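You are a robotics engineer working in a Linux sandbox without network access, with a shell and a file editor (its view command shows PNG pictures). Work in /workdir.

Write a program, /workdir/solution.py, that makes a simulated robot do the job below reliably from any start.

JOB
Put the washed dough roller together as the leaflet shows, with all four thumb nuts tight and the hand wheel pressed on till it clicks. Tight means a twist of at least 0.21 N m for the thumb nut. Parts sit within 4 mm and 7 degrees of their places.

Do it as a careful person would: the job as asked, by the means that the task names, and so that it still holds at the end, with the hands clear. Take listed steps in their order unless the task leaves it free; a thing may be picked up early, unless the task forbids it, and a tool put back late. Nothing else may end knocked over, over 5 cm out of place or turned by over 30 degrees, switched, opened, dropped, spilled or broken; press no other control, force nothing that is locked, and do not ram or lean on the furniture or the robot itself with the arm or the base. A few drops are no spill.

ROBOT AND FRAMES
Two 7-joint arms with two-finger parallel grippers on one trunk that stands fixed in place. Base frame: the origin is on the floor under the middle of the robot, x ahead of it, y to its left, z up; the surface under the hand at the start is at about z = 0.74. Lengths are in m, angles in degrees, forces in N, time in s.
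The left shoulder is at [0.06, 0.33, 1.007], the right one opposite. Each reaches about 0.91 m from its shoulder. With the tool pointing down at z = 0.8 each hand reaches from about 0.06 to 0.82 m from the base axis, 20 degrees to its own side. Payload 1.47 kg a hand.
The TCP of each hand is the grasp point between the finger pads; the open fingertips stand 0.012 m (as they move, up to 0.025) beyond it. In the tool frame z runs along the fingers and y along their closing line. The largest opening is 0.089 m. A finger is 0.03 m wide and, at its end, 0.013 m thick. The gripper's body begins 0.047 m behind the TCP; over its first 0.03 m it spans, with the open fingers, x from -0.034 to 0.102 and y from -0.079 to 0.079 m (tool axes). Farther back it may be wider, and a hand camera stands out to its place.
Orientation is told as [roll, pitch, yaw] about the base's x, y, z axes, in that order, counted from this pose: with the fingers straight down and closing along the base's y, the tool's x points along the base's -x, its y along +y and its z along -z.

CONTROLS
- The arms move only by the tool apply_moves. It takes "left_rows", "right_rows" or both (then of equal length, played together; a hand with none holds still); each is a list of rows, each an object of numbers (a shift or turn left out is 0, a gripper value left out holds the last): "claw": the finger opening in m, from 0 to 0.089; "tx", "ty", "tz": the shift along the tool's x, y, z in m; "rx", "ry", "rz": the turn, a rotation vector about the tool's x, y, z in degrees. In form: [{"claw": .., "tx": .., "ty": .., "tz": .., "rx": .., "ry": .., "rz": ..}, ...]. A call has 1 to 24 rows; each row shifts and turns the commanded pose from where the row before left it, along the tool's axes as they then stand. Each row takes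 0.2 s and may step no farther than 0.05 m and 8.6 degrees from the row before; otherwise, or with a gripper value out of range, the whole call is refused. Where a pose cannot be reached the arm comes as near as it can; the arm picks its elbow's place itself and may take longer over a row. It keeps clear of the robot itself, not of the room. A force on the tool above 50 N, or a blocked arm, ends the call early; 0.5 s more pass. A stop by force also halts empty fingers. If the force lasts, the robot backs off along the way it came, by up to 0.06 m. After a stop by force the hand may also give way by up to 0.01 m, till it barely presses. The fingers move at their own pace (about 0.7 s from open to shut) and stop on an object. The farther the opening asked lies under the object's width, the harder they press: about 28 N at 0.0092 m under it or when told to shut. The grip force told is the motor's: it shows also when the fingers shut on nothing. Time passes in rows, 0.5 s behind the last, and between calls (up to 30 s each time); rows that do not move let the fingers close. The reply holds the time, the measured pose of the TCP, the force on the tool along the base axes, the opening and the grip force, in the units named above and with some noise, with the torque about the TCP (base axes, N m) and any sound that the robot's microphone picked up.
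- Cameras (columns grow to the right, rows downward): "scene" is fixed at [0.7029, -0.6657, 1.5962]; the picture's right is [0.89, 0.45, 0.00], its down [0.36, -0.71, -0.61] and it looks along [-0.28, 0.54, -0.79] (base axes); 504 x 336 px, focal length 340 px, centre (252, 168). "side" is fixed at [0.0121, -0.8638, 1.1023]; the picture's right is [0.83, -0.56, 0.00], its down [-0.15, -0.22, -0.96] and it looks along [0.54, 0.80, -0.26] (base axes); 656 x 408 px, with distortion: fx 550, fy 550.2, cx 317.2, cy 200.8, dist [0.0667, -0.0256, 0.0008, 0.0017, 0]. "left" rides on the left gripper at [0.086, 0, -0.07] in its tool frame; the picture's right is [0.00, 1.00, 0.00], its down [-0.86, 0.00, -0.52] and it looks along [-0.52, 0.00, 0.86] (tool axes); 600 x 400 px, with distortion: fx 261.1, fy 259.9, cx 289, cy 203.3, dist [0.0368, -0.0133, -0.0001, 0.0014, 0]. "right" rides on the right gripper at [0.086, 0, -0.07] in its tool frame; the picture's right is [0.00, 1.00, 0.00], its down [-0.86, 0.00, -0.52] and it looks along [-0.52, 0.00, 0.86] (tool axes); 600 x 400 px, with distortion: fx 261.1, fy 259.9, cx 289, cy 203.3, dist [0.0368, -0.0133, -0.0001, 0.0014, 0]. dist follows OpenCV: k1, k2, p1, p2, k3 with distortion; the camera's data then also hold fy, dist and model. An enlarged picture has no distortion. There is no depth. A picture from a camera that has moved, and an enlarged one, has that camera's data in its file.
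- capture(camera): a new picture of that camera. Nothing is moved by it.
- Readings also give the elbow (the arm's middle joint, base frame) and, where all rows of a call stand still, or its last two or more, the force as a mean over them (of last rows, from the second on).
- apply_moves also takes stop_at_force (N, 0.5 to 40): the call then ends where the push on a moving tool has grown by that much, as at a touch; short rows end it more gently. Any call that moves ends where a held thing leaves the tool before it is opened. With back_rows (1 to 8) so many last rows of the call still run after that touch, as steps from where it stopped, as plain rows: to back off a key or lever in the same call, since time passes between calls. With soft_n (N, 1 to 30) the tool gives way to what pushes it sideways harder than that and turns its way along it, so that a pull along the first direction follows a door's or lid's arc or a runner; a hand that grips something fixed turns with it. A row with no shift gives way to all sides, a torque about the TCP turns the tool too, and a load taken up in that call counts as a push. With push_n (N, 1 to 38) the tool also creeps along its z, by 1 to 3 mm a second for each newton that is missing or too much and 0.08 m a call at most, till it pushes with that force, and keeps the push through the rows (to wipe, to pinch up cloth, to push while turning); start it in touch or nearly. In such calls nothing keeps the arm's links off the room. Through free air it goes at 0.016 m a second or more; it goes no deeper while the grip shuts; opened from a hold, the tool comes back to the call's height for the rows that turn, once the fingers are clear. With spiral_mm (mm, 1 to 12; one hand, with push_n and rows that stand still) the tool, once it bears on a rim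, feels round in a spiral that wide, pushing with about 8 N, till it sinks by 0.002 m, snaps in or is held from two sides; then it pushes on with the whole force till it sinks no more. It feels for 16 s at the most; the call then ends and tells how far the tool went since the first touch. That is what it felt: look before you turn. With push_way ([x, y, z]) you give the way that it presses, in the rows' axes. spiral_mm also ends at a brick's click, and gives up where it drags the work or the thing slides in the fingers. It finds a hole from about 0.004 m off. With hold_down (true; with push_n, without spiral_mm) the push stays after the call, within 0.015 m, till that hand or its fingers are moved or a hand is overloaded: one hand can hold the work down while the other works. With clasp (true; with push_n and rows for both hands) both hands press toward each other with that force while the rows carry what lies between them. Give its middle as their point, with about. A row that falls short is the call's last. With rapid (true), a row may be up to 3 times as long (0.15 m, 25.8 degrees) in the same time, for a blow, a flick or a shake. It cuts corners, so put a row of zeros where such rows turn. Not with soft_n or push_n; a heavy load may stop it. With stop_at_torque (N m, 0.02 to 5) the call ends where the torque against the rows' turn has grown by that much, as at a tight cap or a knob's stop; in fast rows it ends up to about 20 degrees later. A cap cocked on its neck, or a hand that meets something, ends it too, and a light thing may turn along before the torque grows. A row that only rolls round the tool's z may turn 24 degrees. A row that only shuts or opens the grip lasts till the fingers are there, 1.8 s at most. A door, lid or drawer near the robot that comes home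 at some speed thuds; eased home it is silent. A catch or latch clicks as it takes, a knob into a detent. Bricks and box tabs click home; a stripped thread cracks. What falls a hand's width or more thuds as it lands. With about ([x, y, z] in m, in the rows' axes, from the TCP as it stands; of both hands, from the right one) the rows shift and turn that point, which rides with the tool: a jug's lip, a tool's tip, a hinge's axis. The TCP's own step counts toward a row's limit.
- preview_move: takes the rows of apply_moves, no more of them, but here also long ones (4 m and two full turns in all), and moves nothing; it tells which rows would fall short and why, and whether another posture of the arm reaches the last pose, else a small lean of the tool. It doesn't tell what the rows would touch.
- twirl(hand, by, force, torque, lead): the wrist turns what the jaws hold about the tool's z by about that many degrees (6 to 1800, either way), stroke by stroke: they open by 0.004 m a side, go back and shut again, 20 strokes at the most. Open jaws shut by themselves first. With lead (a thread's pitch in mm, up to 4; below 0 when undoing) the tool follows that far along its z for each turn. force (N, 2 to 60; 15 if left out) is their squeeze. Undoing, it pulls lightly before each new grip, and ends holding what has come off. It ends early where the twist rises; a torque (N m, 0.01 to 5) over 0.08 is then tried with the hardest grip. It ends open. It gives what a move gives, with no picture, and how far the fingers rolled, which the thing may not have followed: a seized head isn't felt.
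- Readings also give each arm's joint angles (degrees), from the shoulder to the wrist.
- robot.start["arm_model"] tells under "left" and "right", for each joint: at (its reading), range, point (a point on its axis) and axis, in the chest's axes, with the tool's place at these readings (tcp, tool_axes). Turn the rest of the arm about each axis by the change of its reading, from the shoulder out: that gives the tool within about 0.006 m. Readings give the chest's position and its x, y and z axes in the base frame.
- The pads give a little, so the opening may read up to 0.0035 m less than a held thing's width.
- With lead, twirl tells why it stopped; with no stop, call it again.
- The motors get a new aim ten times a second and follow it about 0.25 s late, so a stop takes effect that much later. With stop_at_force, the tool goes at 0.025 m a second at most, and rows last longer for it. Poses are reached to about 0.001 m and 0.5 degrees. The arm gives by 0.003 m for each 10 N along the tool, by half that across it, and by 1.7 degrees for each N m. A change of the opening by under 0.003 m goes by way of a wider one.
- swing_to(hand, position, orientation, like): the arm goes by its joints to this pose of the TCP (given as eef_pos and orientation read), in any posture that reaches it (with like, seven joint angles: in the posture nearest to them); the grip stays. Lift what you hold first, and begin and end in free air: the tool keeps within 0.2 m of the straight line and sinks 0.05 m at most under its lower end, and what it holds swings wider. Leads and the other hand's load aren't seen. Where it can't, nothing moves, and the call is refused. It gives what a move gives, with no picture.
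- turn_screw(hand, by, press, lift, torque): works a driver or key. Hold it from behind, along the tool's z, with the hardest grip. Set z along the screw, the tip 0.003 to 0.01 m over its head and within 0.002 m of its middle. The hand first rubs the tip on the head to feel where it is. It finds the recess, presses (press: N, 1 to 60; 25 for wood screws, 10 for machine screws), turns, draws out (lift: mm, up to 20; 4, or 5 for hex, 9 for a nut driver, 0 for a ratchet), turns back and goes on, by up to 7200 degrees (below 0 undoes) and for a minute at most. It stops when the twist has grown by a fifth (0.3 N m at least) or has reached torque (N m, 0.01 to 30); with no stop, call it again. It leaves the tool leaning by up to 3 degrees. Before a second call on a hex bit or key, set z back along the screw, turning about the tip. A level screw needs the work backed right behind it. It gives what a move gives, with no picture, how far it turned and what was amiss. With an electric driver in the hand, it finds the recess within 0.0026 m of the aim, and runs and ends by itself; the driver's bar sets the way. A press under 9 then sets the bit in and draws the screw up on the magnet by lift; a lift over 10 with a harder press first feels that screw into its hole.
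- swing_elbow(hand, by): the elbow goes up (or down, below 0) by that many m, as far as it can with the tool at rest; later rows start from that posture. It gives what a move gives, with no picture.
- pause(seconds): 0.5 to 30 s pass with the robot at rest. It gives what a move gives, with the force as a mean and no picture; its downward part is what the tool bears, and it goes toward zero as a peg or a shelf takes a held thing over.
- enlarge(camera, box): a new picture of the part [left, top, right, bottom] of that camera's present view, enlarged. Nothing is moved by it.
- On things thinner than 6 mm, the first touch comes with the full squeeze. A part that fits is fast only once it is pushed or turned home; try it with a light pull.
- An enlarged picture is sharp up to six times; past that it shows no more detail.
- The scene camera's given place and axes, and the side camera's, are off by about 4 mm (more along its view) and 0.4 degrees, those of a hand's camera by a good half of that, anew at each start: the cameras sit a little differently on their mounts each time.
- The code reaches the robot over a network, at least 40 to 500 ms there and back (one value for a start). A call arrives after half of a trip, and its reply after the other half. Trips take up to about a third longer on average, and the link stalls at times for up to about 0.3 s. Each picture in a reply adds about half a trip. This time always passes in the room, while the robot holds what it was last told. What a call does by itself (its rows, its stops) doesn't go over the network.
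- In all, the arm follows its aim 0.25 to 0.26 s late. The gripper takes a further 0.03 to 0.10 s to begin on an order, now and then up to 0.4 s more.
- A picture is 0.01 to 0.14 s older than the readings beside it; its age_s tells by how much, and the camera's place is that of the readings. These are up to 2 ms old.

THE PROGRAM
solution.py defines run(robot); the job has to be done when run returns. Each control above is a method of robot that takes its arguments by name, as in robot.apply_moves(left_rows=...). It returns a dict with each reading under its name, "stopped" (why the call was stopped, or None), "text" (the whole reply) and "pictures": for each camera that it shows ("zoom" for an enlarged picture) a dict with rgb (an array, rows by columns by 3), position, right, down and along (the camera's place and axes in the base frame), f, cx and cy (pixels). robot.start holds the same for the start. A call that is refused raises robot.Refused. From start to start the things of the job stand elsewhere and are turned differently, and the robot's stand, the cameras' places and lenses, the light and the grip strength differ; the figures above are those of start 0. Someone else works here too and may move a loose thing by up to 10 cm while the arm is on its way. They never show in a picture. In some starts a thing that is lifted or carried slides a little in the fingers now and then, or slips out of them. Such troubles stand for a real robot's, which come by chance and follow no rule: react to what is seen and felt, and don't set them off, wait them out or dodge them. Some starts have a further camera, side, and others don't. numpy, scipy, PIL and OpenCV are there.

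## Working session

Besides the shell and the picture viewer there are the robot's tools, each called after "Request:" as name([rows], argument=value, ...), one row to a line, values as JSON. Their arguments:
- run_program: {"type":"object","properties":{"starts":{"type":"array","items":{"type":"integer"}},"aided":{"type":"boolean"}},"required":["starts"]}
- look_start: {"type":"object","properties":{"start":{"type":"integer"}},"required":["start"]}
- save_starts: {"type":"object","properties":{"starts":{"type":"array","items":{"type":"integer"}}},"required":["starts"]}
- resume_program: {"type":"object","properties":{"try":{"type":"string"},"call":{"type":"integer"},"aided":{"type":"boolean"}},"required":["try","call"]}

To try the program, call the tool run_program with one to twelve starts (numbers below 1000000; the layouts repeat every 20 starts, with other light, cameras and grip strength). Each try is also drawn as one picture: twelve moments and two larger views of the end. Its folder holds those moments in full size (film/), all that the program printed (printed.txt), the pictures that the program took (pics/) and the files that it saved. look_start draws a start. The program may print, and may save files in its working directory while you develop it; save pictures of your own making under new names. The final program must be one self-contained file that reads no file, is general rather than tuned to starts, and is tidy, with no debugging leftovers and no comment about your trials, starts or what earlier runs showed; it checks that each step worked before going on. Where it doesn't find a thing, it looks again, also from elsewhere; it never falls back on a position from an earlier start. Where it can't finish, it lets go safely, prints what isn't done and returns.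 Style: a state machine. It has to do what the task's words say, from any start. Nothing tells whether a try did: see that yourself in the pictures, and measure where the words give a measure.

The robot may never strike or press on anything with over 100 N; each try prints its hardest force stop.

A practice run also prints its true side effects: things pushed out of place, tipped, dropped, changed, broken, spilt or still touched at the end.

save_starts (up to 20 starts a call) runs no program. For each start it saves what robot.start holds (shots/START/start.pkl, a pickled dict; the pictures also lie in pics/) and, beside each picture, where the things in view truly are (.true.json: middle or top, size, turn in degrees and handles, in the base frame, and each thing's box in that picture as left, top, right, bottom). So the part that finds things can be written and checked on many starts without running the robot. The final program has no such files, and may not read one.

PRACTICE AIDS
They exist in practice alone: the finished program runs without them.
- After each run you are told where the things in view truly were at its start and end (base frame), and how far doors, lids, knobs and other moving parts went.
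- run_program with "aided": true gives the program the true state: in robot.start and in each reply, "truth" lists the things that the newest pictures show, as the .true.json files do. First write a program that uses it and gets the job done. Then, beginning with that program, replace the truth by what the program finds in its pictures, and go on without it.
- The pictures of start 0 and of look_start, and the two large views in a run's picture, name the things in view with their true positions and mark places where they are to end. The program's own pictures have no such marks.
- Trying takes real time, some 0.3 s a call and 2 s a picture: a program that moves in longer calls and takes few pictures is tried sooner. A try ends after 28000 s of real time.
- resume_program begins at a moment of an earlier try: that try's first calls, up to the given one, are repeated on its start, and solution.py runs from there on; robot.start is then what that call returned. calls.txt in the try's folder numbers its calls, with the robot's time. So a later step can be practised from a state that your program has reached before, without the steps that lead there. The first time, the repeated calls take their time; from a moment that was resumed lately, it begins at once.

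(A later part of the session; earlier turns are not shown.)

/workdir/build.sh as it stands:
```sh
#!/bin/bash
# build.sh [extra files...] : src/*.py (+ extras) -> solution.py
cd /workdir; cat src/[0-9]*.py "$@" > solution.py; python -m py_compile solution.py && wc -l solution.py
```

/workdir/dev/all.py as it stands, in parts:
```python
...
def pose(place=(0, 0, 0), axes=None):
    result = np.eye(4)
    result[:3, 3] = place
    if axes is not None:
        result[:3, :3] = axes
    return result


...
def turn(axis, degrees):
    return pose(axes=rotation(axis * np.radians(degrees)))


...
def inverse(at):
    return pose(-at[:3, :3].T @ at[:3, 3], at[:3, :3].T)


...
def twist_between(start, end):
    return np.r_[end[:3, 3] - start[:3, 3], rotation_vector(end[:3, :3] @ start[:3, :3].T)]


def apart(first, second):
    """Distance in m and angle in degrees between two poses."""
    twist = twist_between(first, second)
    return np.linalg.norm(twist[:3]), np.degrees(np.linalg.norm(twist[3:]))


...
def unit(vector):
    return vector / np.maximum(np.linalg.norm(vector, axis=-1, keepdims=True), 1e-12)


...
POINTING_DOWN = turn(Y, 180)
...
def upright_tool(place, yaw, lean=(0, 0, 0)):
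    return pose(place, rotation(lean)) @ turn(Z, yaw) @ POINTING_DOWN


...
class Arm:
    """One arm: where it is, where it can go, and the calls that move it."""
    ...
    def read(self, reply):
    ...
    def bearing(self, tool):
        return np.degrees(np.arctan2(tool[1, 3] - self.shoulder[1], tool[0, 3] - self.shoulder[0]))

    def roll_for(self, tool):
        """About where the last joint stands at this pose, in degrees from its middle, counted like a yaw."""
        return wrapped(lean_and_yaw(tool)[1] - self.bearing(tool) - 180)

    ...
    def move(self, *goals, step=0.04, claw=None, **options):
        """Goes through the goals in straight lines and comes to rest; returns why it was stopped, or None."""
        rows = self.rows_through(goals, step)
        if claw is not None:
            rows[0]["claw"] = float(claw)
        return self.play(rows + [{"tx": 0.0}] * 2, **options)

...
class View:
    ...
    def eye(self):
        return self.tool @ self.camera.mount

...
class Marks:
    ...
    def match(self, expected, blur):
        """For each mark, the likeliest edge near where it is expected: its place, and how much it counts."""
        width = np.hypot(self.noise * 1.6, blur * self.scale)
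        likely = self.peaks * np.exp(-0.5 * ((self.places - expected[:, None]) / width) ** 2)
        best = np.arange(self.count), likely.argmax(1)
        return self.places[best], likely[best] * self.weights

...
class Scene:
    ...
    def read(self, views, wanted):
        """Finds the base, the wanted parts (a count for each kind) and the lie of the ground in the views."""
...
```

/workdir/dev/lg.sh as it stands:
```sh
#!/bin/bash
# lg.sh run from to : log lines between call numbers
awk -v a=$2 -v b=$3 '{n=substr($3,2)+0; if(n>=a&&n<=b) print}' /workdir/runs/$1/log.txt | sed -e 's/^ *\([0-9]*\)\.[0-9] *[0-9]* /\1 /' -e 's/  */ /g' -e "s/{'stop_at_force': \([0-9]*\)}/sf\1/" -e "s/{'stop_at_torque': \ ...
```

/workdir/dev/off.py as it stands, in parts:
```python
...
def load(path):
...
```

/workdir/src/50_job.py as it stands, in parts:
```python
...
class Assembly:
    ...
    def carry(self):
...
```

```bash
cd /workdir && cat > dev/times.py <<'E'
import sys,re,collections
for run in sys.argv[1:]:
    T=collections.defaultdict(lambda:[0,0,0,0]); last=None
    for l in open(f'/workdir/runs/{run}/log.txt'):
        m=re.match(r'\s*([\d.]+)\s+(\d+) #(\d+) ([A-Z_]{4,}) ',l)
        if m and m[4] not in('TROUBLE',):
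            cur=(float(m[1]),float(m[2]),int(m[3]),m[4])
            if last:
                t=T[last[3]]; t[0]+=1
                for k in range(3): t[k+1]+=cur[k]-last[k]
            last=cur
    print(run,'; '.join(f'{k} x{v[0]} {v[1]:.0f}s/{v[2]:.0f}r/{v[3]}c' for k,v in T.items()))
E
python3 dev/times.py 018_start4; python3 - <<'E'
import pickle,numpy as np
s=pickle.load(open('/workdir/shots/0/start.pkl','rb'))
np.set_printoptions(suppress=True,precision=4)
for side in('left','right'):
    m=s['arm_model'][side]
    for k,v in m.items(): print(side,k,np.array(v).tolist())
E
W=150 dev/lg.sh 018_start4 500 538
```

```text
018_start4 SURVEY x3 144s/271r/64c; CHOOSE x21 109s/166r/50c; PLAN x20 34s/132r/25c; PICK x20 405s/438r/154c; CARRY x17 73s/171r/36c; INSERT x17 230s/441r/92c; RELEASE x17 82s/117r/47c; CHECK x17 101s/174r/68c; SET_DOWN x1 16s/26r/6c; RECOVER x2 7s/8r/2c; TIGHTEN x4 381s/934r/118c; PRESS x1 6s/22r/4c
left at [34.79, -11.72, 3.76, 115.44, 0.78, 76.23, -141.67]
left range [[-175.0, 175.0], [-116.0, 118.0], [-175.0, 175.0], [-3.0, 181.0], [-175.0, 175.0], [-95.0, 178.0], [-175.0, 175.0]]
left point [[0.06, 0.33, 0.0], [0.06, 0.33, 0.0], [0.0111, 0.364, 0.2869], [0.0513, 0.3319, 0.2975], [0.3262, 0.1135, 0.2915], [0.3262, 0.1135, 0.2915], [0.3859, 0.0664, 0.1945]]
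left axis [[0.0, 0.0, -1.0], [0.5706, 0.8212, 0.0], [0.1669, -0.1159, -0.9791], [0.6221, 0.7828, 0.0133], [-0.7625, 0.6018, 0.2375], [0.6196, 0.7849, 0.0002], [-0.0005, 0.0002, 1.0]]
left slides [False, False, False, False, False, False, False]
left tcp [0.386, 0.0664, 0.0447]
left tool_axes [[-1.0, -0.0007, -0.0005], [-0.0007, 1.0, -0.0002], [0.0005, -0.0002, -1.0]]
right at [67.63, -33.16, -55.75, 123.08, -27.48, 78.51, -157.36]
right range [[-175.0, 175.0], [-116.0, 118.0], [-175.0, 175.0], [-3.0, 181.0], [-175.0, 175.0], [-95.0, 178.0], [-175.0, 175.0]]
right point [[0.06, -0.33, 0.0], [0.06, -0.33, 0.0], [-0.001, -0.4782, 0.2453], [0.0486, -0.4718, 0.2614], [0.3847, -0.3703, 0.2607], [0.3847, -0.3703, 0.2607], [0.4548, -0.341, 0.1637]]
right axis [[0.0, 0.0, 1.0], [-0.9248, 0.3806, 0.0], [-0.2082, -0.5058, 0.8372], [-0.2571, 0.8541, 0.4521], [0.9044, 0.3775, -0.199], [-0.3853, 0.9228, -0.0001], [0.0001, 0.0, -1.0]]
right slides [False, False, False, False, False, False, False]
right tcp [0.4549, -0.341, 0.0139]
right tool_axes [[-1.0, -0.0004, -0.0001], [-0.0004, 1.0, 0.0], [0.0001, 0.0, -1.0]]
1172 #500 fit measure thumb nut v[98] sup 0.53 n 80 d[-0.4 0.1 -0.7] r[-0.2 0.2 0. ] err [-0.6 -0.2 -0.9] yaw -13.4 tilt 0.3/1
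1172 #500 fit measure thumb nut v[98] sup 0.55 n 80 d[-0.6 -0.1 -1.4] r[-0.8 0.9 0.1] err [-0.9 -0.4 -1.6] yaw -13.3 tilt 1.3/1
1172 #500 fit measure base v[98] sup 0.68 n 44 d[-0.1 -2. -0. ] r[0. 0. 0.] err [-0.2 -0.7 -0.4] yaw -0.3 tilt 0.0/0
1172 #500 INSERT thumb nut
1175 #501 r 4r sf5 p[434. 84.9 936. ] o[0. 20. -131.4] F[-0.1 -0. -0.1] T[0.02, 0.01, 0.0] w29.2 e[11.6 -26.4 129. ] 
1176 #502 r 3r p[433.1 84.2 935.8] o[0.2 20.4 -131.3] F[-0.1 -0.1 0. ] T[0.0, 0.05, -0.02] w29.2 e[11.5 -26.8 129.1] 
1178 #503 r 10r sf5 p[433. 84.9 924.9] o[0.2 20.3 -131.3] F[-0.7 0.4 -0.1] T[-0.04, -0.12, -0.02] w29.2 e[12.1 -26.3 129. ] stopped in row 7 (right ha
1178 #503 TIGHTEN thumb nut
1180 #504 r 1r p[433. 84.9 924.9] o[0.2 20.3 -131.4] F[0.1 0.1 0.1] T[0.0, 0.0, 0.0] w39.1 e[12.1 -26.3 129. ] 
1182 #505 r 6r p[432.8 85. 944.5] o[0.2 20.3 -131.4] F[-0.1 0.3 0.2] T[-0.01, 0.04, 0.01] w39.1 e[11.5 -26.7 129.4] 
1183 #506 r 3r p[433. 83.8 954. ] o[0. 20.1 -131.5] F[-0.3 -0.1 0.2] T[0.06, 0.02, 0.04] w39.1 e[11.5 -27.3 129.5] 
1188 #507 r 18r p[252.7 -499.9 1081.1] o[0. 0.1 -99.7] F[0. -0.8 0. ] T[-0.03, 0.0, -0.02] w39.1 e[-13.8 -46.9 118. ] 
1193 #508 l 24r p[438.9 89.2 952.9] o[0. 0.1 -82.5] F[1.1 0. 0.7] T[-0.03, -0.02, 0.01] w44.0 e[7.1 28. 130. ] 
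1194 #509 l 1r p[438.8 89.2 952.9] o[0. 0.1 -82.5] F[0.1 0.1 -0.2] T[0.03, -0.02, 0.0] w44.0 e[7.7 28.2 130.3] 
1197 #510 l 6r sf5 p[436.6 90.9 919.8] o[0. 0.1 -82.5] F[-0.3 -0.1 -0.2] T[-0.01, 0.02, 0.01] w44.0 e[9.1 29.2 130. ] 
1201 #511 l 13r st0.12 p[438.5 91. 919.3] o[-0.2 -0.1 0.6] F[1.9 -2.3 0. ] T[-0.01, -0.02, 0.03] w29.7 e[9.6 30. 130.2] 
1205 #512 l 14r p[438.3 90.5 918.7] o[0.1 -0.1 -60.5] F[-0.4 -0.9 0.2] T[0.02, 0.03, 0.03] w37.5 e[9.6 30. 130. ] 
1206 #513 l 3r p[438.5 90.8 922. ] o[-0.4 -0.1 -60.5] F[-0.1 0. 0.2] T[0.01, 0.01, -0.01] w37.5 e[9.6 29.9 130. ] 
1208 #514 l 3r p[439.1 91.1 920.7] o[0.1 -0.1 -60.5] F[0.3 0.1 0.2] T[0.01, 0.02, 0.01] w37.5 e[9.6 29.9 130. ] 
1209 #515 l 3r p[438.4 90.5 921. ] o[0.1 -0.1 -60.5] F[-0. 0.1 0.3] T[0.01, -0.02, 0.03] w37.5 e[9.6 29.9 130. ] 
1213 #516 l 14r st0.12 p[438.7 90.8 921. ] o[0.1 -0.3 -1.5] F[3.9 1.7 0.8] T[0.06, -0.07, 0.01] w29.6 e[9.6 30.1 130. ] 
1217 #517 l 14r p[437.1 90. 919.7] o[0. 0. -61.3] F[1. 0.9 0.2] T[0.0, -0.01, -0.02] w38.0 e[9.7 30.4 130.1] 
1219 #518 l 3r p[438.2 90.4 921. ] o[0. 0. -61.5] F[-0. 0.1 0.2] T[-0.03, 0.01, -0.05] w38.0 e[9.7 30.4 130.1] 
1223 #519 l 14r st0.12 p[438.7 90.9 919.7] o[0.3 -0.1 -1.7] F[2.3 0.2 0.9] T[-0.1, -0.02, -0.02] w30.1 e[10.2 30.1 130.1] 
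1227 #520 l 14r p[438.6 90.9 919.3] o[0. 0.2 -61.7] F[0.1 -0.2 -0.3] T[0.03, -0.01, 0.01] w37.8 e[9.9 30.1 130.3] 
1231 #521 l 14r st0.12 p[438.9 90.8 918.8] o[0. 0. -2.3] F[-0.7 -0.2 2.5] T[-0.02, -0.02, 0.04] w30.0 e[10.1 30.3 129.9] 
1235 #522 l 14r p[438.6 90.4 919. ] o[-0.1 0.2 -61.5] F[0.8 -0.4 0.3] T[-0.02, -0.02, 0.01] w38.3 e[10.1 30.3 129.9] 
1236 #523 l 3r p[438.6 90.5 918.8] o[0. 0.2 -61.8] F[0.1 -0.1 -0.6] T[0.01, -0.01, 0.04] w38.3 e[10.1 30.3 129.9] 
1240 #524 l 14r st0.12 p[438.7 90.9 917.6] o[0.2 -0.3 -2.1] F[-0.1 1.9 4.5] T[-0.01, 0.05, 0.03] w30.0 e[9.9 30.4 130. ] 
1244 #525 l 14r p[438.3 91.1 916.6] o[0.1 -0.1 -62. ] F[-0.2 -0.4 0.1] T[0.0, 0.02, -0.02] w38.2 e[9.9 30.4 130. ] 
1246 #526 l 3r p[438.2 90.9 916.4] o[0.1 -0.1 -62.1] F[-0.3 -0.4 0.1] T[0.0, -0.02, -0.04] w38.2 e[9.9 30.4 130. ] 
1247 #527 l 3r p[438.4 90.8 917.6] o[0.1 -0.1 -62.1] F[0.1 0.2 -0.1] T[0.01, 0.0, -0.04] w38.2 e[9.9 30.4 130. ] 
1251 #528 l 14r st0.12 p[438.3 91.1 916.5] o[0. 0. -2.1] F[0.3 2. 1.6] T[0.04, -0.06, 0.02] w29.7 e[10. 30.5 130.1] 
1255 #529 l 14r p[438. 89.4 916.2] o[-0.1 0.2 -61.8] F[-0.1 0.8 0.7] T[0.02, 0.03, 0.0] w38.0 e[10.1 30.3 130. ] 
1256 #530 l 3r p[438.7 90.3 915.9] o[-0.1 0.3 -61.9] F[0. 0. -0.1] T[0.01, -0.01, -0.01] w38.0 e[10.3 30.2 130.1] 
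1260 #531 l 14r st0.12 p[438.7 90.9 914.9] o[-0.1 -0.2 -2.4] F[1.9 1. -0.1] T[-0.03, -0.03, 0.07] w29.9 e[10.1 30.3 130.1] 
1264 #532 l 14r p[437.7 90.3 914.3] o[-0.1 -0.1 -61.7] F[-0.1 -0.5 1. ] T[-0.01, 0.0, -0.03] w38.2 e[10.1 30.3 130.1] 
1266 #533 l 3r p[437.9 90.3 915.7] o[-0.1 -0.1 -62. ] F[0. -0. -0.2] T[-0.01, 0.0, 0.01] w38.2 e[9.9 30.6 130.2] 
1268 #534 l 14r st0.12 p[438.9 91.1 915.2] o[-0.1 -0.2 -147.7] F[1.8 0.9 -0.5] T[0.02, -0.04, -0.08] w30.1 e[10.4 30.3 130. ] stopped in row 7 (left h
1282 #535 l 0r {'hand': 'left', 'by': 360, 'force': 15, 'torque': 0.3, 'lead': 1.25} p[438.3 90.6 915.5] o[-0.3 0. -127.7] F[-0. 0.1 0. ] T[0.03, 0.02
1282 #535 RELEASE thumb nut
1284 #536 l 6r p[437.6 90.8 934.9] o[-0.3 0. -127.7] F[-0. -0.1 -0.3] T[0.01, 0.01, 0.02] w45.2 e[9.2 30.6 130.2] 
1286 #537 l 3r p[437.7 90.2 945.1] o[-0.3 0. -127.7] F[-0.3 -0.2 0.2] T[0.0, 0.0, 0.03] w45.2 e[9.2 30.7 130.2] 
1286 #537 CHECK thumb nut
1289 #538 l 8r p[401.2 51.3 1110.9] o[0.2 -0.1 -132.3] F[-0.4 -0.1 0.5] T[-0.03, 0.0, -0.02] w45.2 e[6.5 31.1 130.3] 
```

```bash
cd /workdir && cat > dev/p6.py <<'E'
import time
np.set_printoptions(suppress=True, precision=1, linewidth=200)
class Kin:
    def __init__(s, robot, side):
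        m=robot.start['arm_model'][side]; c=np.array(robot.start['chest position'])
        s.rest=np.array(m['at']); s.points=np.array(m['point'])+c; s.axes=unit(np.array(m['axis'])); s.tool=pose(m['tcp']+c,np.array(m['tool_axes']).T)
    def fk(s,q):
        at=np.eye(4); cols=[]
        for p,a,d in zip(s.points,s.axes,q-s.rest):
            cols.append((carry(at,p),at[:3,:3]@a)); at=at@pose(p)@turn(a,d)@pose(-p)
        at=at@s.tool
        return at,np.array([np.r_[np.cross(a,at[:3,3]-p),a] for p,a in cols]).T
    def ik(s,arm,goal):
        q=np.array([-arm.sign*arm.bearing(goal),0,0,100,0,80,arm.sign*arm.roll_for(goal)],float)
        for _ in range(30):
            at,J=s.fk(q); J[:,2]=0
            q+=np.clip(np.degrees(np.linalg.lstsq(J,twist_between(at,goal),rcond=1e-3)[0]),-20,20)
        return q
def run(robot):
    arms=[Arm(robot,s) for s in('left','right')]; kins={a:Kin(robot,a.side) for a in arms}; T=[0,time.time()]
    def show(a,what):
        r=a.reply; t=r['time_s']; q=np.array(r[a.side+'_joint angles'])
        print(f"{what:14s} {t-T[0]:4.1f}s {time.time()-T[1]:4.1f}r p{a.now[:3,3]*1000} o{np.array(r[a.side+'_orientation'])} q{q} e{np.array(r[a.side+'_elbow'])*100} fk{np.array(apart(kins[a].fk(q)[0],a.now))*(1000,1)}",r['stopped'] or ''); T[:]=t,time.time()
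    def swing(a,goal):
        q=kins[a].ik(a,goal); print('   want',goal[:3,3]*1000,q)
        o=Rotation.from_matrix((goal@inverse(POINTING_DOWN))[:3,:3]).as_euler('xyz',degrees=True)
        try: a.read(robot.swing_to(hand=a.side,position=goal[:3,3].tolist(),orientation=o.tolist(),like=q.tolist()))
        except robot.Refused as e: print('refused',e)
        show(a,'swing')
    L,R=arms
    swing(R,upright_tool((.25,-.5,1.08),-170)); print(R.reply['text'][-400:])
    swing(L,upright_tool((.45,.3,1.02),40))
    L.move(upright_tool((.45,.3,1.02),200)); show(L,'yaw rows')
    L.move(upright_tool((.45,.3,1.02),310)); show(L,'yaw rows')
    L.read(robot.swing_elbow(hand='left',by=.3)); show(L,'elbow'); print(L.reply['text'][-300:])
    L.move(upright_tool((.45,.3,1.02),40)); show(L,'yaw back')
    L.read(robot.swing_elbow(hand='left',by=.3)); show(L,'elbow')
    swing(L,upright_tool((.45,.3,1.02),310))
    swing(L,upright_tool((.5,-.1,1.02),60))
    swing(L,upright_tool((.51,-.1,1.02),60))
    swing(L,upright_tool((.6,.4,.95),180,(0,.6,0)))
    swing(L,upright_tool((.4,.1,1.0),100,(.7,0,0)))
    swing(L,upright_tool((.25,.45,1.08),200))
    swing(R,upright_tool((.5,.1,1.0),-100))
    swing(R,upright_tool((.5,.25,1.0),-200))
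    swing(R,upright_tool((.3,-.5,.95),-40))
E
./build.sh dev/p6.py
```

```text
1909 solution.py
```

Request:
run_program(starts=[0])

```text
start 0: the program ran to its end; ended at 53 s after 17 calls; force stops 0; side effects: none; picture: runs/019_start0/film.png
truly, at the start (base frame, m): roller base middle [0.379, -0.058, 0.821], turned 95.0 degrees; steel roller middle [0.381, 0.25, 0.769], turned -180.0 degrees; wooden roller middle [0.456, 0.26, 0.769], turned -180.0 degrees; side frame middle [0.56, -0.24, 0.81], turned -90.0 degrees; gap block middle [0.469, -0.375, 0.765], turned -102.0 degrees; top block middle [0.732, -0.353, 0.753], turned -149.0 degrees; top bar middle [0.615, 0.335, 0.761], turned -180.0 degrees; feed table middle [0.734, 0.276, 0.753], turned 73.0 degrees; side frame middle [0.56, -0.31, 0.81], turned -90.0 degrees; gap block middle [0.518, -0.172, 0.756], turned 53.0 degrees; top block middle [0.424, -0.296, 0.762], turned 27.0 degrees; top bar middle [0.615, 0.185, 0.761], turned -180.0 degrees; feed table middle [0.537, 0.288, 0.762], turned -99.0 degrees; hand wheel middle [0.561, -0.412, 0.775], turned 178.0 degrees; thumb nut middle [0.69, -0.294, 0.747], turned -169.0 degrees; thumb nut middle [0.575, -0.117, 0.747], turned -59.0 degrees
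truly, at the end (base frame, m): roller base middle [0.379, -0.058, 0.821], turned 95.0 degrees; steel roller middle [0.381, 0.25, 0.769], turned -180.0 degrees; wooden roller middle [0.456, 0.26, 0.769], turned -180.0 degrees; side frame middle [0.56, -0.24, 0.81], turned -90.0 degrees; gap block middle [0.469, -0.375, 0.765], turned -102.0 degrees; top block middle [0.732, -0.353, 0.753], turned -149.0 degrees; top bar middle [0.615, 0.335, 0.761], turned -180.0 degrees; feed table middle [0.734, 0.276, 0.753], turned 73.0 degrees; side frame middle [0.56, -0.31, 0.81], turned -90.0 degrees; gap block middle [0.518, -0.172, 0.756], turned 53.0 degrees; top block middle [0.424, -0.296, 0.762], turned 27.0 degrees; top bar middle [0.615, 0.185, 0.761], turned -180.0 degrees; feed table middle [0.537, 0.288, 0.762], turned -99.0 degrees; hand wheel middle [0.561, -0.412, 0.775], turned 178.0 degrees; thumb nut middle [0.69, -0.294, 0.747], turned -169.0 degrees; thumb nut middle [0.575, -0.117, 0.747], turned -59.0 degrees
 [-0.067, -0.2202, 1.2543]
chest position: [-0.0001, -0.0001, 1.007]
chest axes: [[1.0, 0.0, 0.0], [0.0, 1.0, 0.0], [0.0, 0.0, 1.0]]
yaw back        8.8s  7.1r p[ 450.6  300.2 1020.1] o[ 0.2 -0.1 40.2] q[   8.1  -16.6   -3.1  125.2   -1.2   71.5 -134.3] e[  2.5  33.8 130.4] fk[0.8 0.1] 
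elbow           1.0s  0.7r p[ 450.5  300.2 1020.1] o[ 0.2 -0.1 40.3] q[   8.1  -16.6   -3.1  125.2   -1.2   71.5 -134.3] e[  2.5  33.8 130.4] fk[0.7 0.1] 
   want [ 450.  300. 1020.] [  4.4 -16.7   0.  125.4   0.   71.4 134.4]
swing           6.3s  4.3r p[ 450.1  300.4 1020.1] o[  0.   -0.1 -49.9] q[  3.1 -16.8   1.1 125.4   0.4  71.4 134.1] e[  2.4  33.1 130.2] fk[0.5 0.1] 
   want [ 500. -100. 1020.] [ 44.3  29.4  -0.   68.5   0.   82.2 -75.7]
swing           5.1s  3.8r p[ 500.7  -99.9 1020. ] o[-0.1  0.1 59.8] q[ 43.4  29.3   1.3  68.6  -0.6  82.  -75.5] e[ 19.7  20.  123.6] fk[0.3 0.1] 
   want [ 510. -100. 1020.] [ 43.7  31.4   0.   65.4   0.   83.3 -76.3]
swing           1.0s  0.9r p[ 510.2 -100.1 1020.7] o[-0.1  0.1 59.9] q[ 42.8  31.3   1.3  65.5  -0.6  83.1 -76.1] e[ 20.3  19.6 123.1] fk[0.8 0. ] 
   want [600. 400. 950.] [ -5.6  61.   -0.   26.4  -4.  126.8  -7. ]
swing           2.4s  2.2r p[599.9 400.1 949.7] o[   0.3  -34.2 -179.9] q[ -5.1  59.4  -2.6  29.4  -1.8 125.3  -7.5] e[ 33.5  35.7 111. ] fk[0.7 0.1] 
   want [ 400.  100. 1000.] [ 49.4  10.5  -0.  101.7 -25.1  99.4 -27.6]
swing           2.5s  2.2r p[399.7  99.9 999.7] o[ -8.4 -39.6 103.1] q[ 45.3  10.7   4.6 101.5 -25.8  99.9 -26.9] e[ 12.7  25.3 128.2] fk[0.7 0.1] 
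   want [ 250.  450. 1080.] [-32.3 -49.9   0.  137.6   0.   92.3 -12.3]
swing           2.6s  2.3r p[ 250.   450.4 1080.2] o[   0.2    0.  -159.9] q[-32.8 -49.8   0.1 137.6   0.3  92.3 -12.6] e[-10.1  22.7 123.7] fk[0.3 0.1] 
   want [ 500.  100. 1000.] [ 44.3  29.1   0.   72.1  -0.   78.8 -35.7]
swing           3.4s  3.2r p[500.4  99.  999.8] o[   0.    -0.1 -100. ] q[ 41.5  29.1   4.   72.2  -2.   78.9 -34.6] e[ 19.8 -20.2 123.8] fk[0.6 0.1] 
   want [ 500.  250. 1000.] [ 52.8  77.9   0.   20.   -0.  117.1  72.8]
refused it found no way there; nothing moved
swing           0.0s  0.4r p[500.4  99.  999.8] o[   0.    -0.1 -100. ] q[ 41.5  29.1   4.   72.2  -2.   78.9 -34.6] e[ 19.8 -20.2 123.8] fk[0.6 0.1] 
   want [ 300. -500.  950.] [ -35.3  -34.7    0.   150.8   -0.    63.9 -175.3]
swing           4.8s  2.9r p[ 300.  -500.2  949.6] o[  0.    0.  -40.1] q[ -31.2  -34.7   -3.7  150.8   -2.4   63.9 -173.1] e[ -4.9 -26.9 127.9] fk[0.3 0.1]
```

```bash
cd /workdir && head -48 runs/019_start0/printed.txt | grep -v "^left_\|^right_\|^chest" | cut -c1-220
```

```text
   want [ 250. -500. 1080.] [-41.8 -43.8   0.  134.7  -0.   89.  -51.8]
swing           3.1s  3.4r p[ 249.9 -500.  1079.7] o[   0.    -0.1 -170. ] q[-40.9 -43.8  -0.5 134.8  -0.5  89.1 -51.3] e[ -6.8 -22.3 125.6] fk[0.6 0.1] 
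ef_pos: [0.2499, -0.5, 1.0797]
   want [ 450.  300. 1020.] [   4.4  -16.7   -0.   125.4    0.    71.4 -135.6]
swing           1.7s  1.3r p[ 449.7  301.  1020. ] o[-0.1  0.  39.9] q[   7.8  -16.9   -3.2  125.5   -0.9   71.3 -135. ] e[  2.5  33.8 130.2] fk[0.2 0.1] 
yaw rows        5.4s  4.0r p[ 450.1  299.8 1019.6] o[   0.    -0.1 -160.1] q[-13.9 -17.5  16.2 125.3   5.1  71.6  19.9] e[  2.7  30.8 130.2] fk[0.8 0.1] 
yaw rows        4.0s  3.0r p[ 449.6  300.  1019.9] o[  0.1  -0.2 -49.9] q[-31.3 -20.2  31.  125.4  10.8  72.2 124.9] e[  2.1  27.9 129.7] fk[0.1 0.1] 
elbow           1.1s  1.0r p[ 449.6  300.  1019.9] o[  0.1  -0.2 -50. ] q[-31.3 -20.2  31.  125.4  10.8  72.2 124.8] e[  2.1  27.9 129.7] fk[0.1 0.1] 
 -0.3]
yaw back        8.8s  7.1r p[ 450.6  300.2 1020.1] o[ 0.2 -0.1 40.2] q[   8.1  -16.6   -3.1  125.2   -1.2   71.5 -134.3] e[  2.5  33.8 130.4] fk[0.8 0.1] 
elbow           1.0s  0.7r p[ 450.5  300.2 1020.1] o[ 0.2 -0.1 40.3] q[   8.1  -16.6   -3.1  125.2   -1.2   71.5 -134.3] e[  2.5  33.8 130.4] fk[0.7 0.1] 
   want [ 450.  300. 1020.] [  4.4 -16.7   0.  125.4   0.   71.4 134.4]
swing           6.3s  4.3r p[ 450.1  300.4 1020.1] o[  0.   -0.1 -49.9] q[  3.1 -16.8   1.1 125.4   0.4  71.4 134.1] e[  2.4  33.1 130.2] fk[0.5 0.1] 
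   want [ 500. -100. 1020.] [ 44.3  29.4  -0.   68.5   0.   82.2 -75.7]
swing           5.1s  3.8r p[ 500.7  -99.9 1020. ] o[-0.1  0.1 59.8] q[ 43.4  29.3   1.3  68.6  -0.6  82.  -75.5] e[ 19.7  20.  123.6] fk[0.3 0.1] 
   want [ 510. -100. 1020.] [ 43.7  31.4   0.   65.4   0.   83.3 -76.3]
swing           1.0s  0.9r p[ 510.2 -100.1 1020.7] o[-0.1  0.1 59.9] q[ 42.8  31.3   1.3  65.5  -0.6  83.1 -76.1] e[ 20.3  19.6 123.1] fk[0.8 0. ] 
   want [600. 400. 950.] [ -5.6  61.   -0.   26.4  -4.  126.8  -7. ]
swing           2.4s  2.2r p[599.9 400.1 949.7] o[   0.3  -34.2 -179.9] q[ -5.1  59.4  -2.6  29.4  -1.8 125.3  -7.5] e[ 33.5  35.7 111. ] fk[0.7 0.1] 
   want [ 400.  100. 1000.] [ 49.4  10.5  -0.  101.7 -25.1  99.4 -27.6]
swing           2.5s  2.2r p[399.7  99.9 999.7] o[ -8.4 -39.6 103.1] q[ 45.3  10.7   4.6 101.5 -25.8  99.9 -26.9] e[ 12.7  25.3 128.2] fk[0.7 0.1] 
   want [ 250.  450. 1080.] [-32.3 -49.9   0.  137.6   0.   92.3 -12.3]
swing           2.6s  2.3r p[ 250.   450.4 1080.2] o[   0.2    0.  -159.9] q[-32.8 -49.8   0.1 137.6   0.3  92.3 -12.6] e[-10.1  22.7 123.7] fk[0.3 0.1] 
   want [ 500.  100. 1000.] [ 44.3  29.1   0.   72.1  -0.   78.8 -35.7]
swing           3.4s  3.2r p[500.4  99.  999.8] o[   0.    -0.1 -100. ] q[ 41.5  29.1   4.   72.2  -2.   78.9 -34.6] e[ 19.8 -20.2 123.8] fk[0.6 0.1] 
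   want [ 500.  250. 1000.] [ 52.8  77.9   0.   20.   -0.  117.1  72.8]
refused it found no way there; nothing moved
swing           0.0s  0.4r p[500.4  99.  999.8] o[   0.    -0.1 -100. ] q[ 41.5  29.1   4.   72.2  -2.   78.9 -34.6] e[ 19.8 -20.2 123.8] fk[0.6 0.1] 
   want [ 300. -500.  950.] [ -35.3  -34.7    0.   150.8   -0.    63.9 -175.3]
swing           4.8s  2.9r p[ 300.  -500.2  949.6] o[  0.    0.  -40.1] q[ -31.2  -34.7   -3.7  150.8   -2.4   63.9 -173.1] e[ -4.9 -26.9 127.9] fk[0.3 0.1] 
```

```bash
cd /workdir && for r in 018_start0 018_start10; do echo $r; awk '/ TIGHTEN /{f=1; print ""} / RELEASE /{f=0} f&&/ [lr] 1[0-9]r /{match($0,/e\[[^]]*\]/); e=substr($0,RSTART,RLENGTH); match($0,/o\[[^]]*\]/); o=substr($0,RSTART,RLENGTH); n=split(o,a," "); printf "%s %s%s ", $4, a[n], e}' runs/$r/log.txt | sed 's/  */ /g' | cut -c1-620 | head -5; echo; done
```

```text
018_start0

r 56.9]e[ 29.1 -51.5 99.2] r 121.9]e[ 15.6 -52.4 121.5] r 40.3]e[ 28.8 -52.5 100.6] r ]e[ 15.6 -52.6 121. ] r 40.4]e[ 28.4 -52.4 100.3] r ]e[ 16. -52.3 120.9] r 41.1]e[ 28.5 -52.5 100. ] r 120.6]e[ 16.1 -52.5 121.2] r 41.4]e[ 28.4 -52.2 99.6] r 121.2]e[ 16.1 -52.4 120.8] r 41.9]e[ 28.3 -52.6 100. ] r 120.8]e[ 16.4 -52.5 120.5] r ]e[ 28.7 -52.6 99.5] r 121.3]e[ 16.9 -52.5 120.3] r 42.7]e[ 28.5 -52.3 99.6] r -55.6]e[ 26. -54.2 105.7] 
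r 53.5]e[ 34.3 -38.8 106.2] r 131.6]e[ 23.8 -38.7 123.8] r 54.5]e[ 34.6 -38.5 106.6] r 131.3]e[ 24.1 -38.2 123.4] r 54.6]e[ 34.8 -38.5 106.7] r 131.2]e[ 24.5 -38.9 122.9] r 56.1]e[ 34.5 -38.4 106.2] r 131.3]e[ 24.8 -38.5 122.9] r 55.9]e[ 34.9 -38.7 105.5] r 131.5]e[ 25.3 -39. 122.5] r 56.6]e[ 35.2 -38.3 105.7] r 132.3]e[ 25.7 -39.1 122.1] r 56.9]e[ 34.8 -38.5 105.6] r ]e[ 26. -39.1 121.7] r ]e[ 35.1 -38.6 105.5] r -16.6]e[ 34. -39.1 109. ] 
r -4.3]e[ 33.2 -37.9 112.1] r 119.9]e[ 25. -35.9 123.5] r 44.7]e[ 34.2 -38.4 108.8] r 120.8]e[ 25.2 -35.9 123.3] r 45.7]e[ 34.4 -38.2 108.5] r 121.1]e[ 25.8 -36.5 122.9] r 46.7]e[ 34.1 -38.2 108.3] r 120.5]e[ 25.8 -36.2 122.7] r 47.6]e[ 34.2 -37.9 107.9] r 120.6]e[ 26.2 -36.6 122.6] r 47.9]e[ 34.4 -38.1 107.4] r 121.6]e[ 26.3 -36.7 122.3] r 47.8]e[ 34.7 -38.2 107.3] r 121.4]e[ 26.6 -37.1 121.5] r 48.6]e[ 34.8 -38. 107.3] r -172.1]e[ 29.8 -38. 117.4] 
l 104.8]e[ -4.2 50.5 122.7] r ]e[ 31.6 -48. 99.6] r 113.4]e[ 26.9 -52.6 108.4] r 48.7]e[ 30.4 -50.1 99.8] r 113.2]e[ 23.7 -52. 114.8] r 43.9]e[ 30.4 -50.2 99.9] r 112.9]e[ 23.9 -52.5 114.4] r 44.3]e[ 30.6 -50.3 99.7] r ]e[ 24.1 -52.3 114.5] r 44.1]e[ 30.3 -50.2 99.6] r 112.8]e[ 24.1 -51.7 114.5] r 44.3]e[ 30.3 -50.1 99.6] r 112.9]e[ 24.3 -52.4 114.3] r 44.2]e[ 30.6 -50.1 100. ] r 112.7]e[ 24.1 -52.4 114. ] r 44.7]e[ 30.3 -50.4 99.6] r -159.4]e[ 26.8 -52.9 108.4] 

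018_start10

r ]e[ 32.8 -43.9 107.1] r 100.3]e[ 30.9 -44.9 111.8] r 36.9]e[ 33.3 -44.2 104.4] r 99.9]e[ 30.8 -45. 111.4] r 37.2]e[ 33.4 -44.4 104.6] r 100.4]e[ 31.1 -45.1 111.8] r 37.1]e[ 33.4 -44.1 104. ] r 100.2]e[ 30.9 -44.8 111.2] r 37.4]e[ 33.3 -44.4 104.1] r 100.2]e[ 31.1 -45.2 111.3] r 37.4]e[ 33.1 -44.3 104.5] r 100.3]e[ 31.3 -44.9 110.7] r 37.7]e[ 33.4 -44.4 104.3] r 99.9]e[ 31.1 -45.1 110.1] r 38.1]e[ 33.3 -44.2 104.1] r -108.9]e[ 32.8 -45. 106.5] 
r ]e[ 32.6 -29.8 113.7] r -80.1]e[ 24. -47.1 119.6] r -150.1]e[ 0.3 -57.5 116.3] r 120.1]e[ 6. -38.6 130. ] r -99.9]e[-14.8 -41.4 120.3] l 80.1]e[ 17.8 28.2 127.7] l 149.8]e[ -5.4 40.9 127.1] l -119.9]e[ 3.1 32.3 130.4] l 99.9]e[-13.4 26.2 122.1] r -80.4]e[ 5.4 -37. 129.9] r -160.4]e[ 2.2 -37.3 129.8] r 179.4]e[ 25.3 -23.3 121.3] r -149.6]e[ 24.8 -23.6 121.7] r -150.5]e[ 24.5 -23.5 122.1] 
r -26.8]e[ 22.7 -28.1 125.2] r 57.5]e[ 20.6 -21.5 124.1] r -16.2]e[ 23.2 -28.4 124.6] r 57.6]e[ 20.6 -20.9 123.9] r -16.4]e[ 23.3 -28.1 124.6] r 57.4]e[ 20.6 -21.7 124.2] r -15.8]e[ 23.7 -28.5 124.3] r ]e[ 20.7 -21.4 123.9] r ]e[ 23.4 -28.3 124.3] r 57.9]e[ 21. -21.3 123.9] r -16.4]e[ 23.4 -28.3 124.6] r 58.2]e[ 20.9 -21.3 123.9] r -16.5]e[ 23.6 -28.8 124.4] r 58.4]e[ 20.8 -21.9 124. ] r -15.7]e[ 23.7 -28.8 124.2] r 117.2]e[ 21.2 -23.4 124.1] 
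```

```bash
cd /workdir && W=200 dev/lg.sh 018_start19 385 422 | cut -c1-175 | grep -v "measure base"; sed -n 1,40p dev/off.py | head -40
```

```text
815 #385 r 3r p[396.7 72.3 939.4] o[-0.2 -17.2 -123.1] F[0. -0. -0.2] T[0.03, 0.0, 0.0] w29.3 e[12.3 -14.2 123.1] 
817 #386 r 10r sf5 p[397. 71.2 933.1] o[-0.5 -17.6 -122.5] F[0.2 -0.9 0.2] T[-0.01, 0.03, 0.01] w29.3 e[12. -14. 123.1] stopped in row 6 (right hand): the force on the tool ch
819 #387 r 4r p[397.3 73.5 945. ] o[-0.2 -17.1 -123.1] F[-0.3 -0.1 -0.2] T[0.02, 0.01, 0.02] w29.3 e[12.1 -14.6 123.2] 
819 #388 fit measure thumb nut v[78] sup 0.72 n 74 d[-0.1 -0.1 -0. ] r[-0.2 0.1 -0. ] err [-3.1 -5.1 -3.3] yaw -28.1 tilt 0.2/2
819 #388 fit measure thumb nut v[78] sup 0.72 n 74 d[-0.1 -0.1 -0. ] r[-0.4 0.1 -0. ] err [-3.1 -5.1 -3.3] yaw -28.1 tilt 0.3/2
821 #389 r 4r sf5 p[398. 71.2 940.3] o[-0.2 -17.1 -123.1] F[-0.1 -0.1 -0.3] T[0.0, 0.02, 0.02] w29.3 e[11.8 -14.5 123.4] 
823 #390 r 3r p[397.9 72.2 939.3] o[-0.2 -17.1 -123.1] F[0.1 -0.1 -0. ] T[0.01, 0.03, 0.01] w29.3 e[12.1 -14.3 122.9] 
824 #391 r 3r p[398.5 71.7 939.7] o[-0.2 -17.1 -122.7] F[0.1 0. -0.1] T[-0.02, 0.0, -0.05] w29.3 e[12.1 -14.3 122.9] 
826 #392 r 10r sf5 p[398.7 71.1 933.1] o[-0.3 -16.4 -123.1] F[0.5 -0.4 0.6] T[-0.03, 0.0, -0.03] w29.3 e[11.9 -14.6 123.4] stopped in row 6 (right hand): the force on the tool
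828 #393 r 4r p[398.5 72.1 945.2] o[-0.2 -17.1 -123.2] F[-0.1 -0.3 -0.1] T[0.04, -0.03, 0.0] w29.3 e[11.8 -14.6 123.2] 
828 #394 fit measure thumb nut v[79] sup 0.73 n 74 d[-0. -0. 0.] r[-0.1 0.1 -0. ] err [-3.8 -5.5 -3.9] yaw -28.2 tilt 0.3/2
828 #394 fit measure thumb nut v[79] sup 0.72 n 74 d[-0. -0.1 -0. ] r[-0.2 0.1 -0. ] err [-3.8 -5.5 -3.9] yaw -28.2 tilt 0.4/2
830 #395 r 4r sf5 p[394.6 72.7 939.7] o[-0.2 -17.1 -122.6] F[0.1 -0.1 -0.2] T[-0.01, 0.01, -0.02] w29.3 e[11.8 -14.5 123.6] 
832 #396 r 3r p[394.6 72.6 940.7] o[-0.6 -16.8 -123. ] F[0. 0.1 -0.1] T[-0.01, -0.01, -0.03] w29.3 e[11.9 -14.9 123.4] 
833 #397 r 3r p[394.9 71.8 939.7] o[0.1 -16.7 -123.2] F[-0.2 0.3 0. ] T[0.03, -0.02, -0.01] w29.3 e[11.7 -14.8 123.7] 
835 #398 r 10r sf5 p[395.1 71.7 933. ] o[-0.6 -16.8 -122.5] F[-0.8 -0.6 1.3] T[-0.04, -0.01, -0.02] w29.3 e[11.8 -14.9 123.2] stopped in row 7 (right hand): the force on the t
837 #399 r 4r p[395.1 71.9 944.5] o[-0.2 -17.1 -123.1] F[-0.1 -0. -0.2] T[0.02, -0.01, 0.04] w29.3 e[12.1 -15. 123.6] 
837 #400 fit measure thumb nut v[80] sup 0.72 n 74 d[0. 0. 0.] r[-0. 0. -0.] err [-3.4 -5.7 -3.5] yaw -28.2 tilt 0.4/2
837 #400 fit measure thumb nut v[80] sup 0.71 n 74 d[0. 0. 0.] r[-0.1 -0. -0. ] err [-3.3 -5.7 -3.5] yaw -28.2 tilt 0.4/2
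840 #401 r 4r sf5 p[396.7 73.8 939.7] o[-0.3 -16.4 -123.1] F[0. 0. -0.] T[0.02, -0.03, -0.08] w29.3 e[12.1 -15. 123.6] 
841 #402 r 3r p[397.2 74.9 940.5] o[-0.2 -16.8 -122.8] F[-0.3 0. -0.2] T[-0.02, -0.02, 0.01] w29.3 e[12.3 -14.6 123.1] 
842 #403 r 3r p[396.8 73.4 940.7] o[-0.2 -16.8 -122.8] F[0. -0. -0.2] T[0.02, 0.0, -0.01] w29.3 e[12.1 -14.7 123.4] 
844 #404 r 3r p[396.8 73.5 940.7] o[-0.2 -16.8 -122.8] F[0.1 0. -0.1] T[-0.04, 0.0, 0.0] w29.3 e[12.1 -14.7 123.4] 
845 #405 r 3r p[396.8 73.5 940.7] o[-0.2 -16.8 -122.8] F[0.2 -0.3 -0.1] T[0.0, -0.02, 0.01] w29.3 e[12.1 -14.7 123.4] 
847 #406 r 11r sf5 p[395.8 73.5 933.1] o[-0.2 -16.8 -122.8] F[-1.3 -0.5 0.1] T[0.01, 0.0, -0.01] w29.3 e[12.1 -14.6 123.2] stopped in row 7 (right hand): the force on the tool
849 #407 r 4r p[397.4 73.6 945.7] o[-0.2 -16.8 -122.8] F[0. -0.2 -0.1] T[0.02, -0.02, 0.02] w29.3 e[12.4 -14.6 123.2] 
849 #408 fit measure thumb nut v[81] sup 0.73 n 74 d[-0. -0. -0.] r[-0. 0. -0.] err [-3. -5.7 -3.5] yaw -28.9 tilt 0.1/2
849 #408 fit measure thumb nut v[81] sup 0.73 n 74 d[-0.1 -0.1 -0.1] r[-0.1 0. -0. ] err [-3. -5.8 -3.6] yaw -28.9 tilt 0.1/2
852 #409 r 4r sf5 p[396.3 69.2 939.8] o[-0.6 -16.5 -123.1] F[-0.1 0.1 -0.3] T[0.01, -0.02, 0.03] w29.3 e[12. -15.1 123.7] 
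853 #410 r 3r p[396.8 70.1 939.8] o[-0.2 -16.8 -122.8] F[0.5 0.1 -0.1] T[0.01, 0.01, -0.01] w29.3 e[12. -15. 123.9] 
855 #411 r 10r sf5 p[396.7 70.4 933.1] o[-0.2 -16.8 -122.8] F[0.3 -0.2 1. ] T[0.03, 0.02, 0.02] w29.3 e[12.2 -15.1 123.4] stopped in row 6 (right hand): the force on the tool 
857 #412 r 4r p[397.3 70.7 946. ] o[-0.6 -16.6 -122.6] F[0.2 -0.2 -0.1] T[0.02, 0.03, 0.02] w29.3 e[12.2 -15.4 123.6] 
857 #413 fit measure thumb nut v[82] sup 0.73 n 74 d[0. 0. 0.] r[0. -0. 0.] err [-3.1 -5.5 -4.2] yaw -28.8 tilt 0.3/2
857 #413 fit measure thumb nut v[82] sup 0.73 n 74 d[0.1 0. 0. ] r[0. -0.1 -0. ] err [-3. -5.5 -4.2] yaw -28.8 tilt 0.3/2
859 #414 r 4r sf5 p[398. 73.7 940.3] o[-0.2 -16.9 -123.3] F[0.1 -0.1 0.1] T[0.03, 0.04, 0.0] w29.3 e[12.3 -14.9 123.7] 
861 #415 r 3r p[399.7 74.5 940.3] o[-0.2 -16.9 -122.8] F[-0.1 0. -0. ] T[-0.01, 0.01, 0.02] w29.3 e[12.3 -14.7 123.1] 
863 #416 r 10r sf5 p[401. 75.1 928.4] o[-0.6 -16.7 -122.6] F[-0.2 -0.1 0.7] T[-0.01, 0.03, 0.01] w29.3 e[12.8 -14.4 123.2] stopped in row 9 (right hand): the force on the tool
863 #416 TIGHTEN thumb nut
865 #417 r 1r p[401. 75.1 928.4] o[-0.6 -16.7 -122.6] F[-0.1 0.2 0.2] T[0.0, 0.01, 0.06] w39.2 e[12.8 -14.4 123.2] 
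867 #418 r 6r p[401.5 75.4 948.5] o[-0.6 -16.6 -122.6] F[-0.2 -0.4 0.2] T[-0.02, 0.03, 0.02] w39.2 e[12.6 -14.6 123.2] heard: thud KEY heard
868 #419 r 3r p[401.3 75.4 958.2] o[-0.6 -16.6 -122.7] F[-0. 0. -0.] T[0.03, 0.02, 0.01] w39.2 e[12.9 -15.2 123.7] 
873 #420 r 18r p[391.4 61.8 952.4] o[0.1 0.3 -0.1] F[0.1 0.3 0.2] T[0.02, 0.06, 0.0] w44.4 e[11.3 -24.7 128.9] 
875 #421 r 6r sf5 p[389.5 63.2 920. ] o[0.2 -0.2 -0.1] F[0.2 0. 0. ] T[0.01, 0.01, -0.01] w44.4 e[11.3 -23.5 128.6] 
879 #422 r 13r st0.12 p[390.2 62.9 920.8] o[-0.4 -0.1 76.5] F[-0.1 -0.1 -0.6] T[0.02, -0.01, -0.03] w25.2 e[6.5 -19.3 127.4] 
879 #422 TROUBLE tighten Trouble('the nut is not on its rod')
879 #422 RECOVER thumb nut
"""offline helpers: load a survey, draw overlays"""
import pickle,time,glob,sys,types,os,json
open('/workdir/dev/all.py','w').write(''.join(open(f).read() for f in sorted(glob.glob('/workdir/src/[0-9]*.py'))))
exec(compile(open('/workdir/dev/all.py').read(),'/workdir/dev/all.py','exec'))
from PIL import Image
np.set_printoptions(suppress=True,precision=2,linewidth=170)
KINDS={k.name:k for k in (BASE,FRAME,STEEL_ROLLER,WOODEN_ROLLER,GAP_BLOCK,TOP_BLOCK,FEED_TABLE,BAR,NUT,WHEEL)}; KINDS['roller base']=BASE
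def load(path):
    d=pickle.load(open(path,'rb'))
    rb=types.SimpleNamespace(start=d['start'])
    arms={h:Arm(rb,h) for h in ('left','right')}; views=[]; truth={}
    for h,p,rd,tr in d['views']:
        arms[h].read(rd); views.append(View(arms[h].camera,p))
        for t in tr or []: truth[(t['name'],tuple(t['centre']))]=t
    for t in d['start'].get('truth',[]): truth[(t['name'],tuple(t['centre']))]=t
    return arms,views,list(truth.values())
def true_pose(t):
    k=KINDS[t['name']]; c=np.array(t['centre']); yaw=t['yaw']
    if k in(STEEL_ROLLER,WOODEN_ROLLER,WHEEL): yaw=-90+((yaw+90)%180-90)
    T=turn(Z,yaw); return k,moved(T,c-T[:3,:3]@k.shape.middle)
def overlay(v,items,scale=1):
    im=cv2.resize(v.rgb,None,fx=scale,fy=scale,interpolation=cv2.INTER_CUBIC)
    for sh,T in items:
        m=Marks(v,sh,T,[o for o in items if o[1] is not T],.002,2000)
        if m.count>=8:
            pl,w=m.match(np.zeros(m.count),0)
            for u,ww in zip((m.pixels+.5)*scale-.5,w/np.maximum(m.weights,.01)): cv2.circle(im,(int(u[0]*16),int(u[1]*16)),14,(0,255,255) if ww>.3 else (255,0,255),-1,cv2.LINE_AA,4)
    return im
def sheet(ims,cols,path='/workdir/dev/v.png'):
    h=max(i.shape[0] for i in ims); w=max(i.shape[1] for i in ims)
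    out=np.zeros((h*-(-len(ims)//cols),w*cols,3),np.uint8)
    for k,i in enumerate(ims): out[k//cols*h:k//cols*h+i.shape[0],k%cols*w:k%cols*w+i.shape[1]]=i
    Image.fromarray(out).save(path)
def relief_image(r,s=4): return cv2.applyColorMap((np.sqrt(r.heights[::s,::s]/3000).clip(0,1)*255).astype(np.uint8),cv2.COLORMAP_TURBO)[...,::-1].copy()
SURVEY_FILES=sorted(glob.glob('/workdir/runs/009*/survey.pkl'))
```

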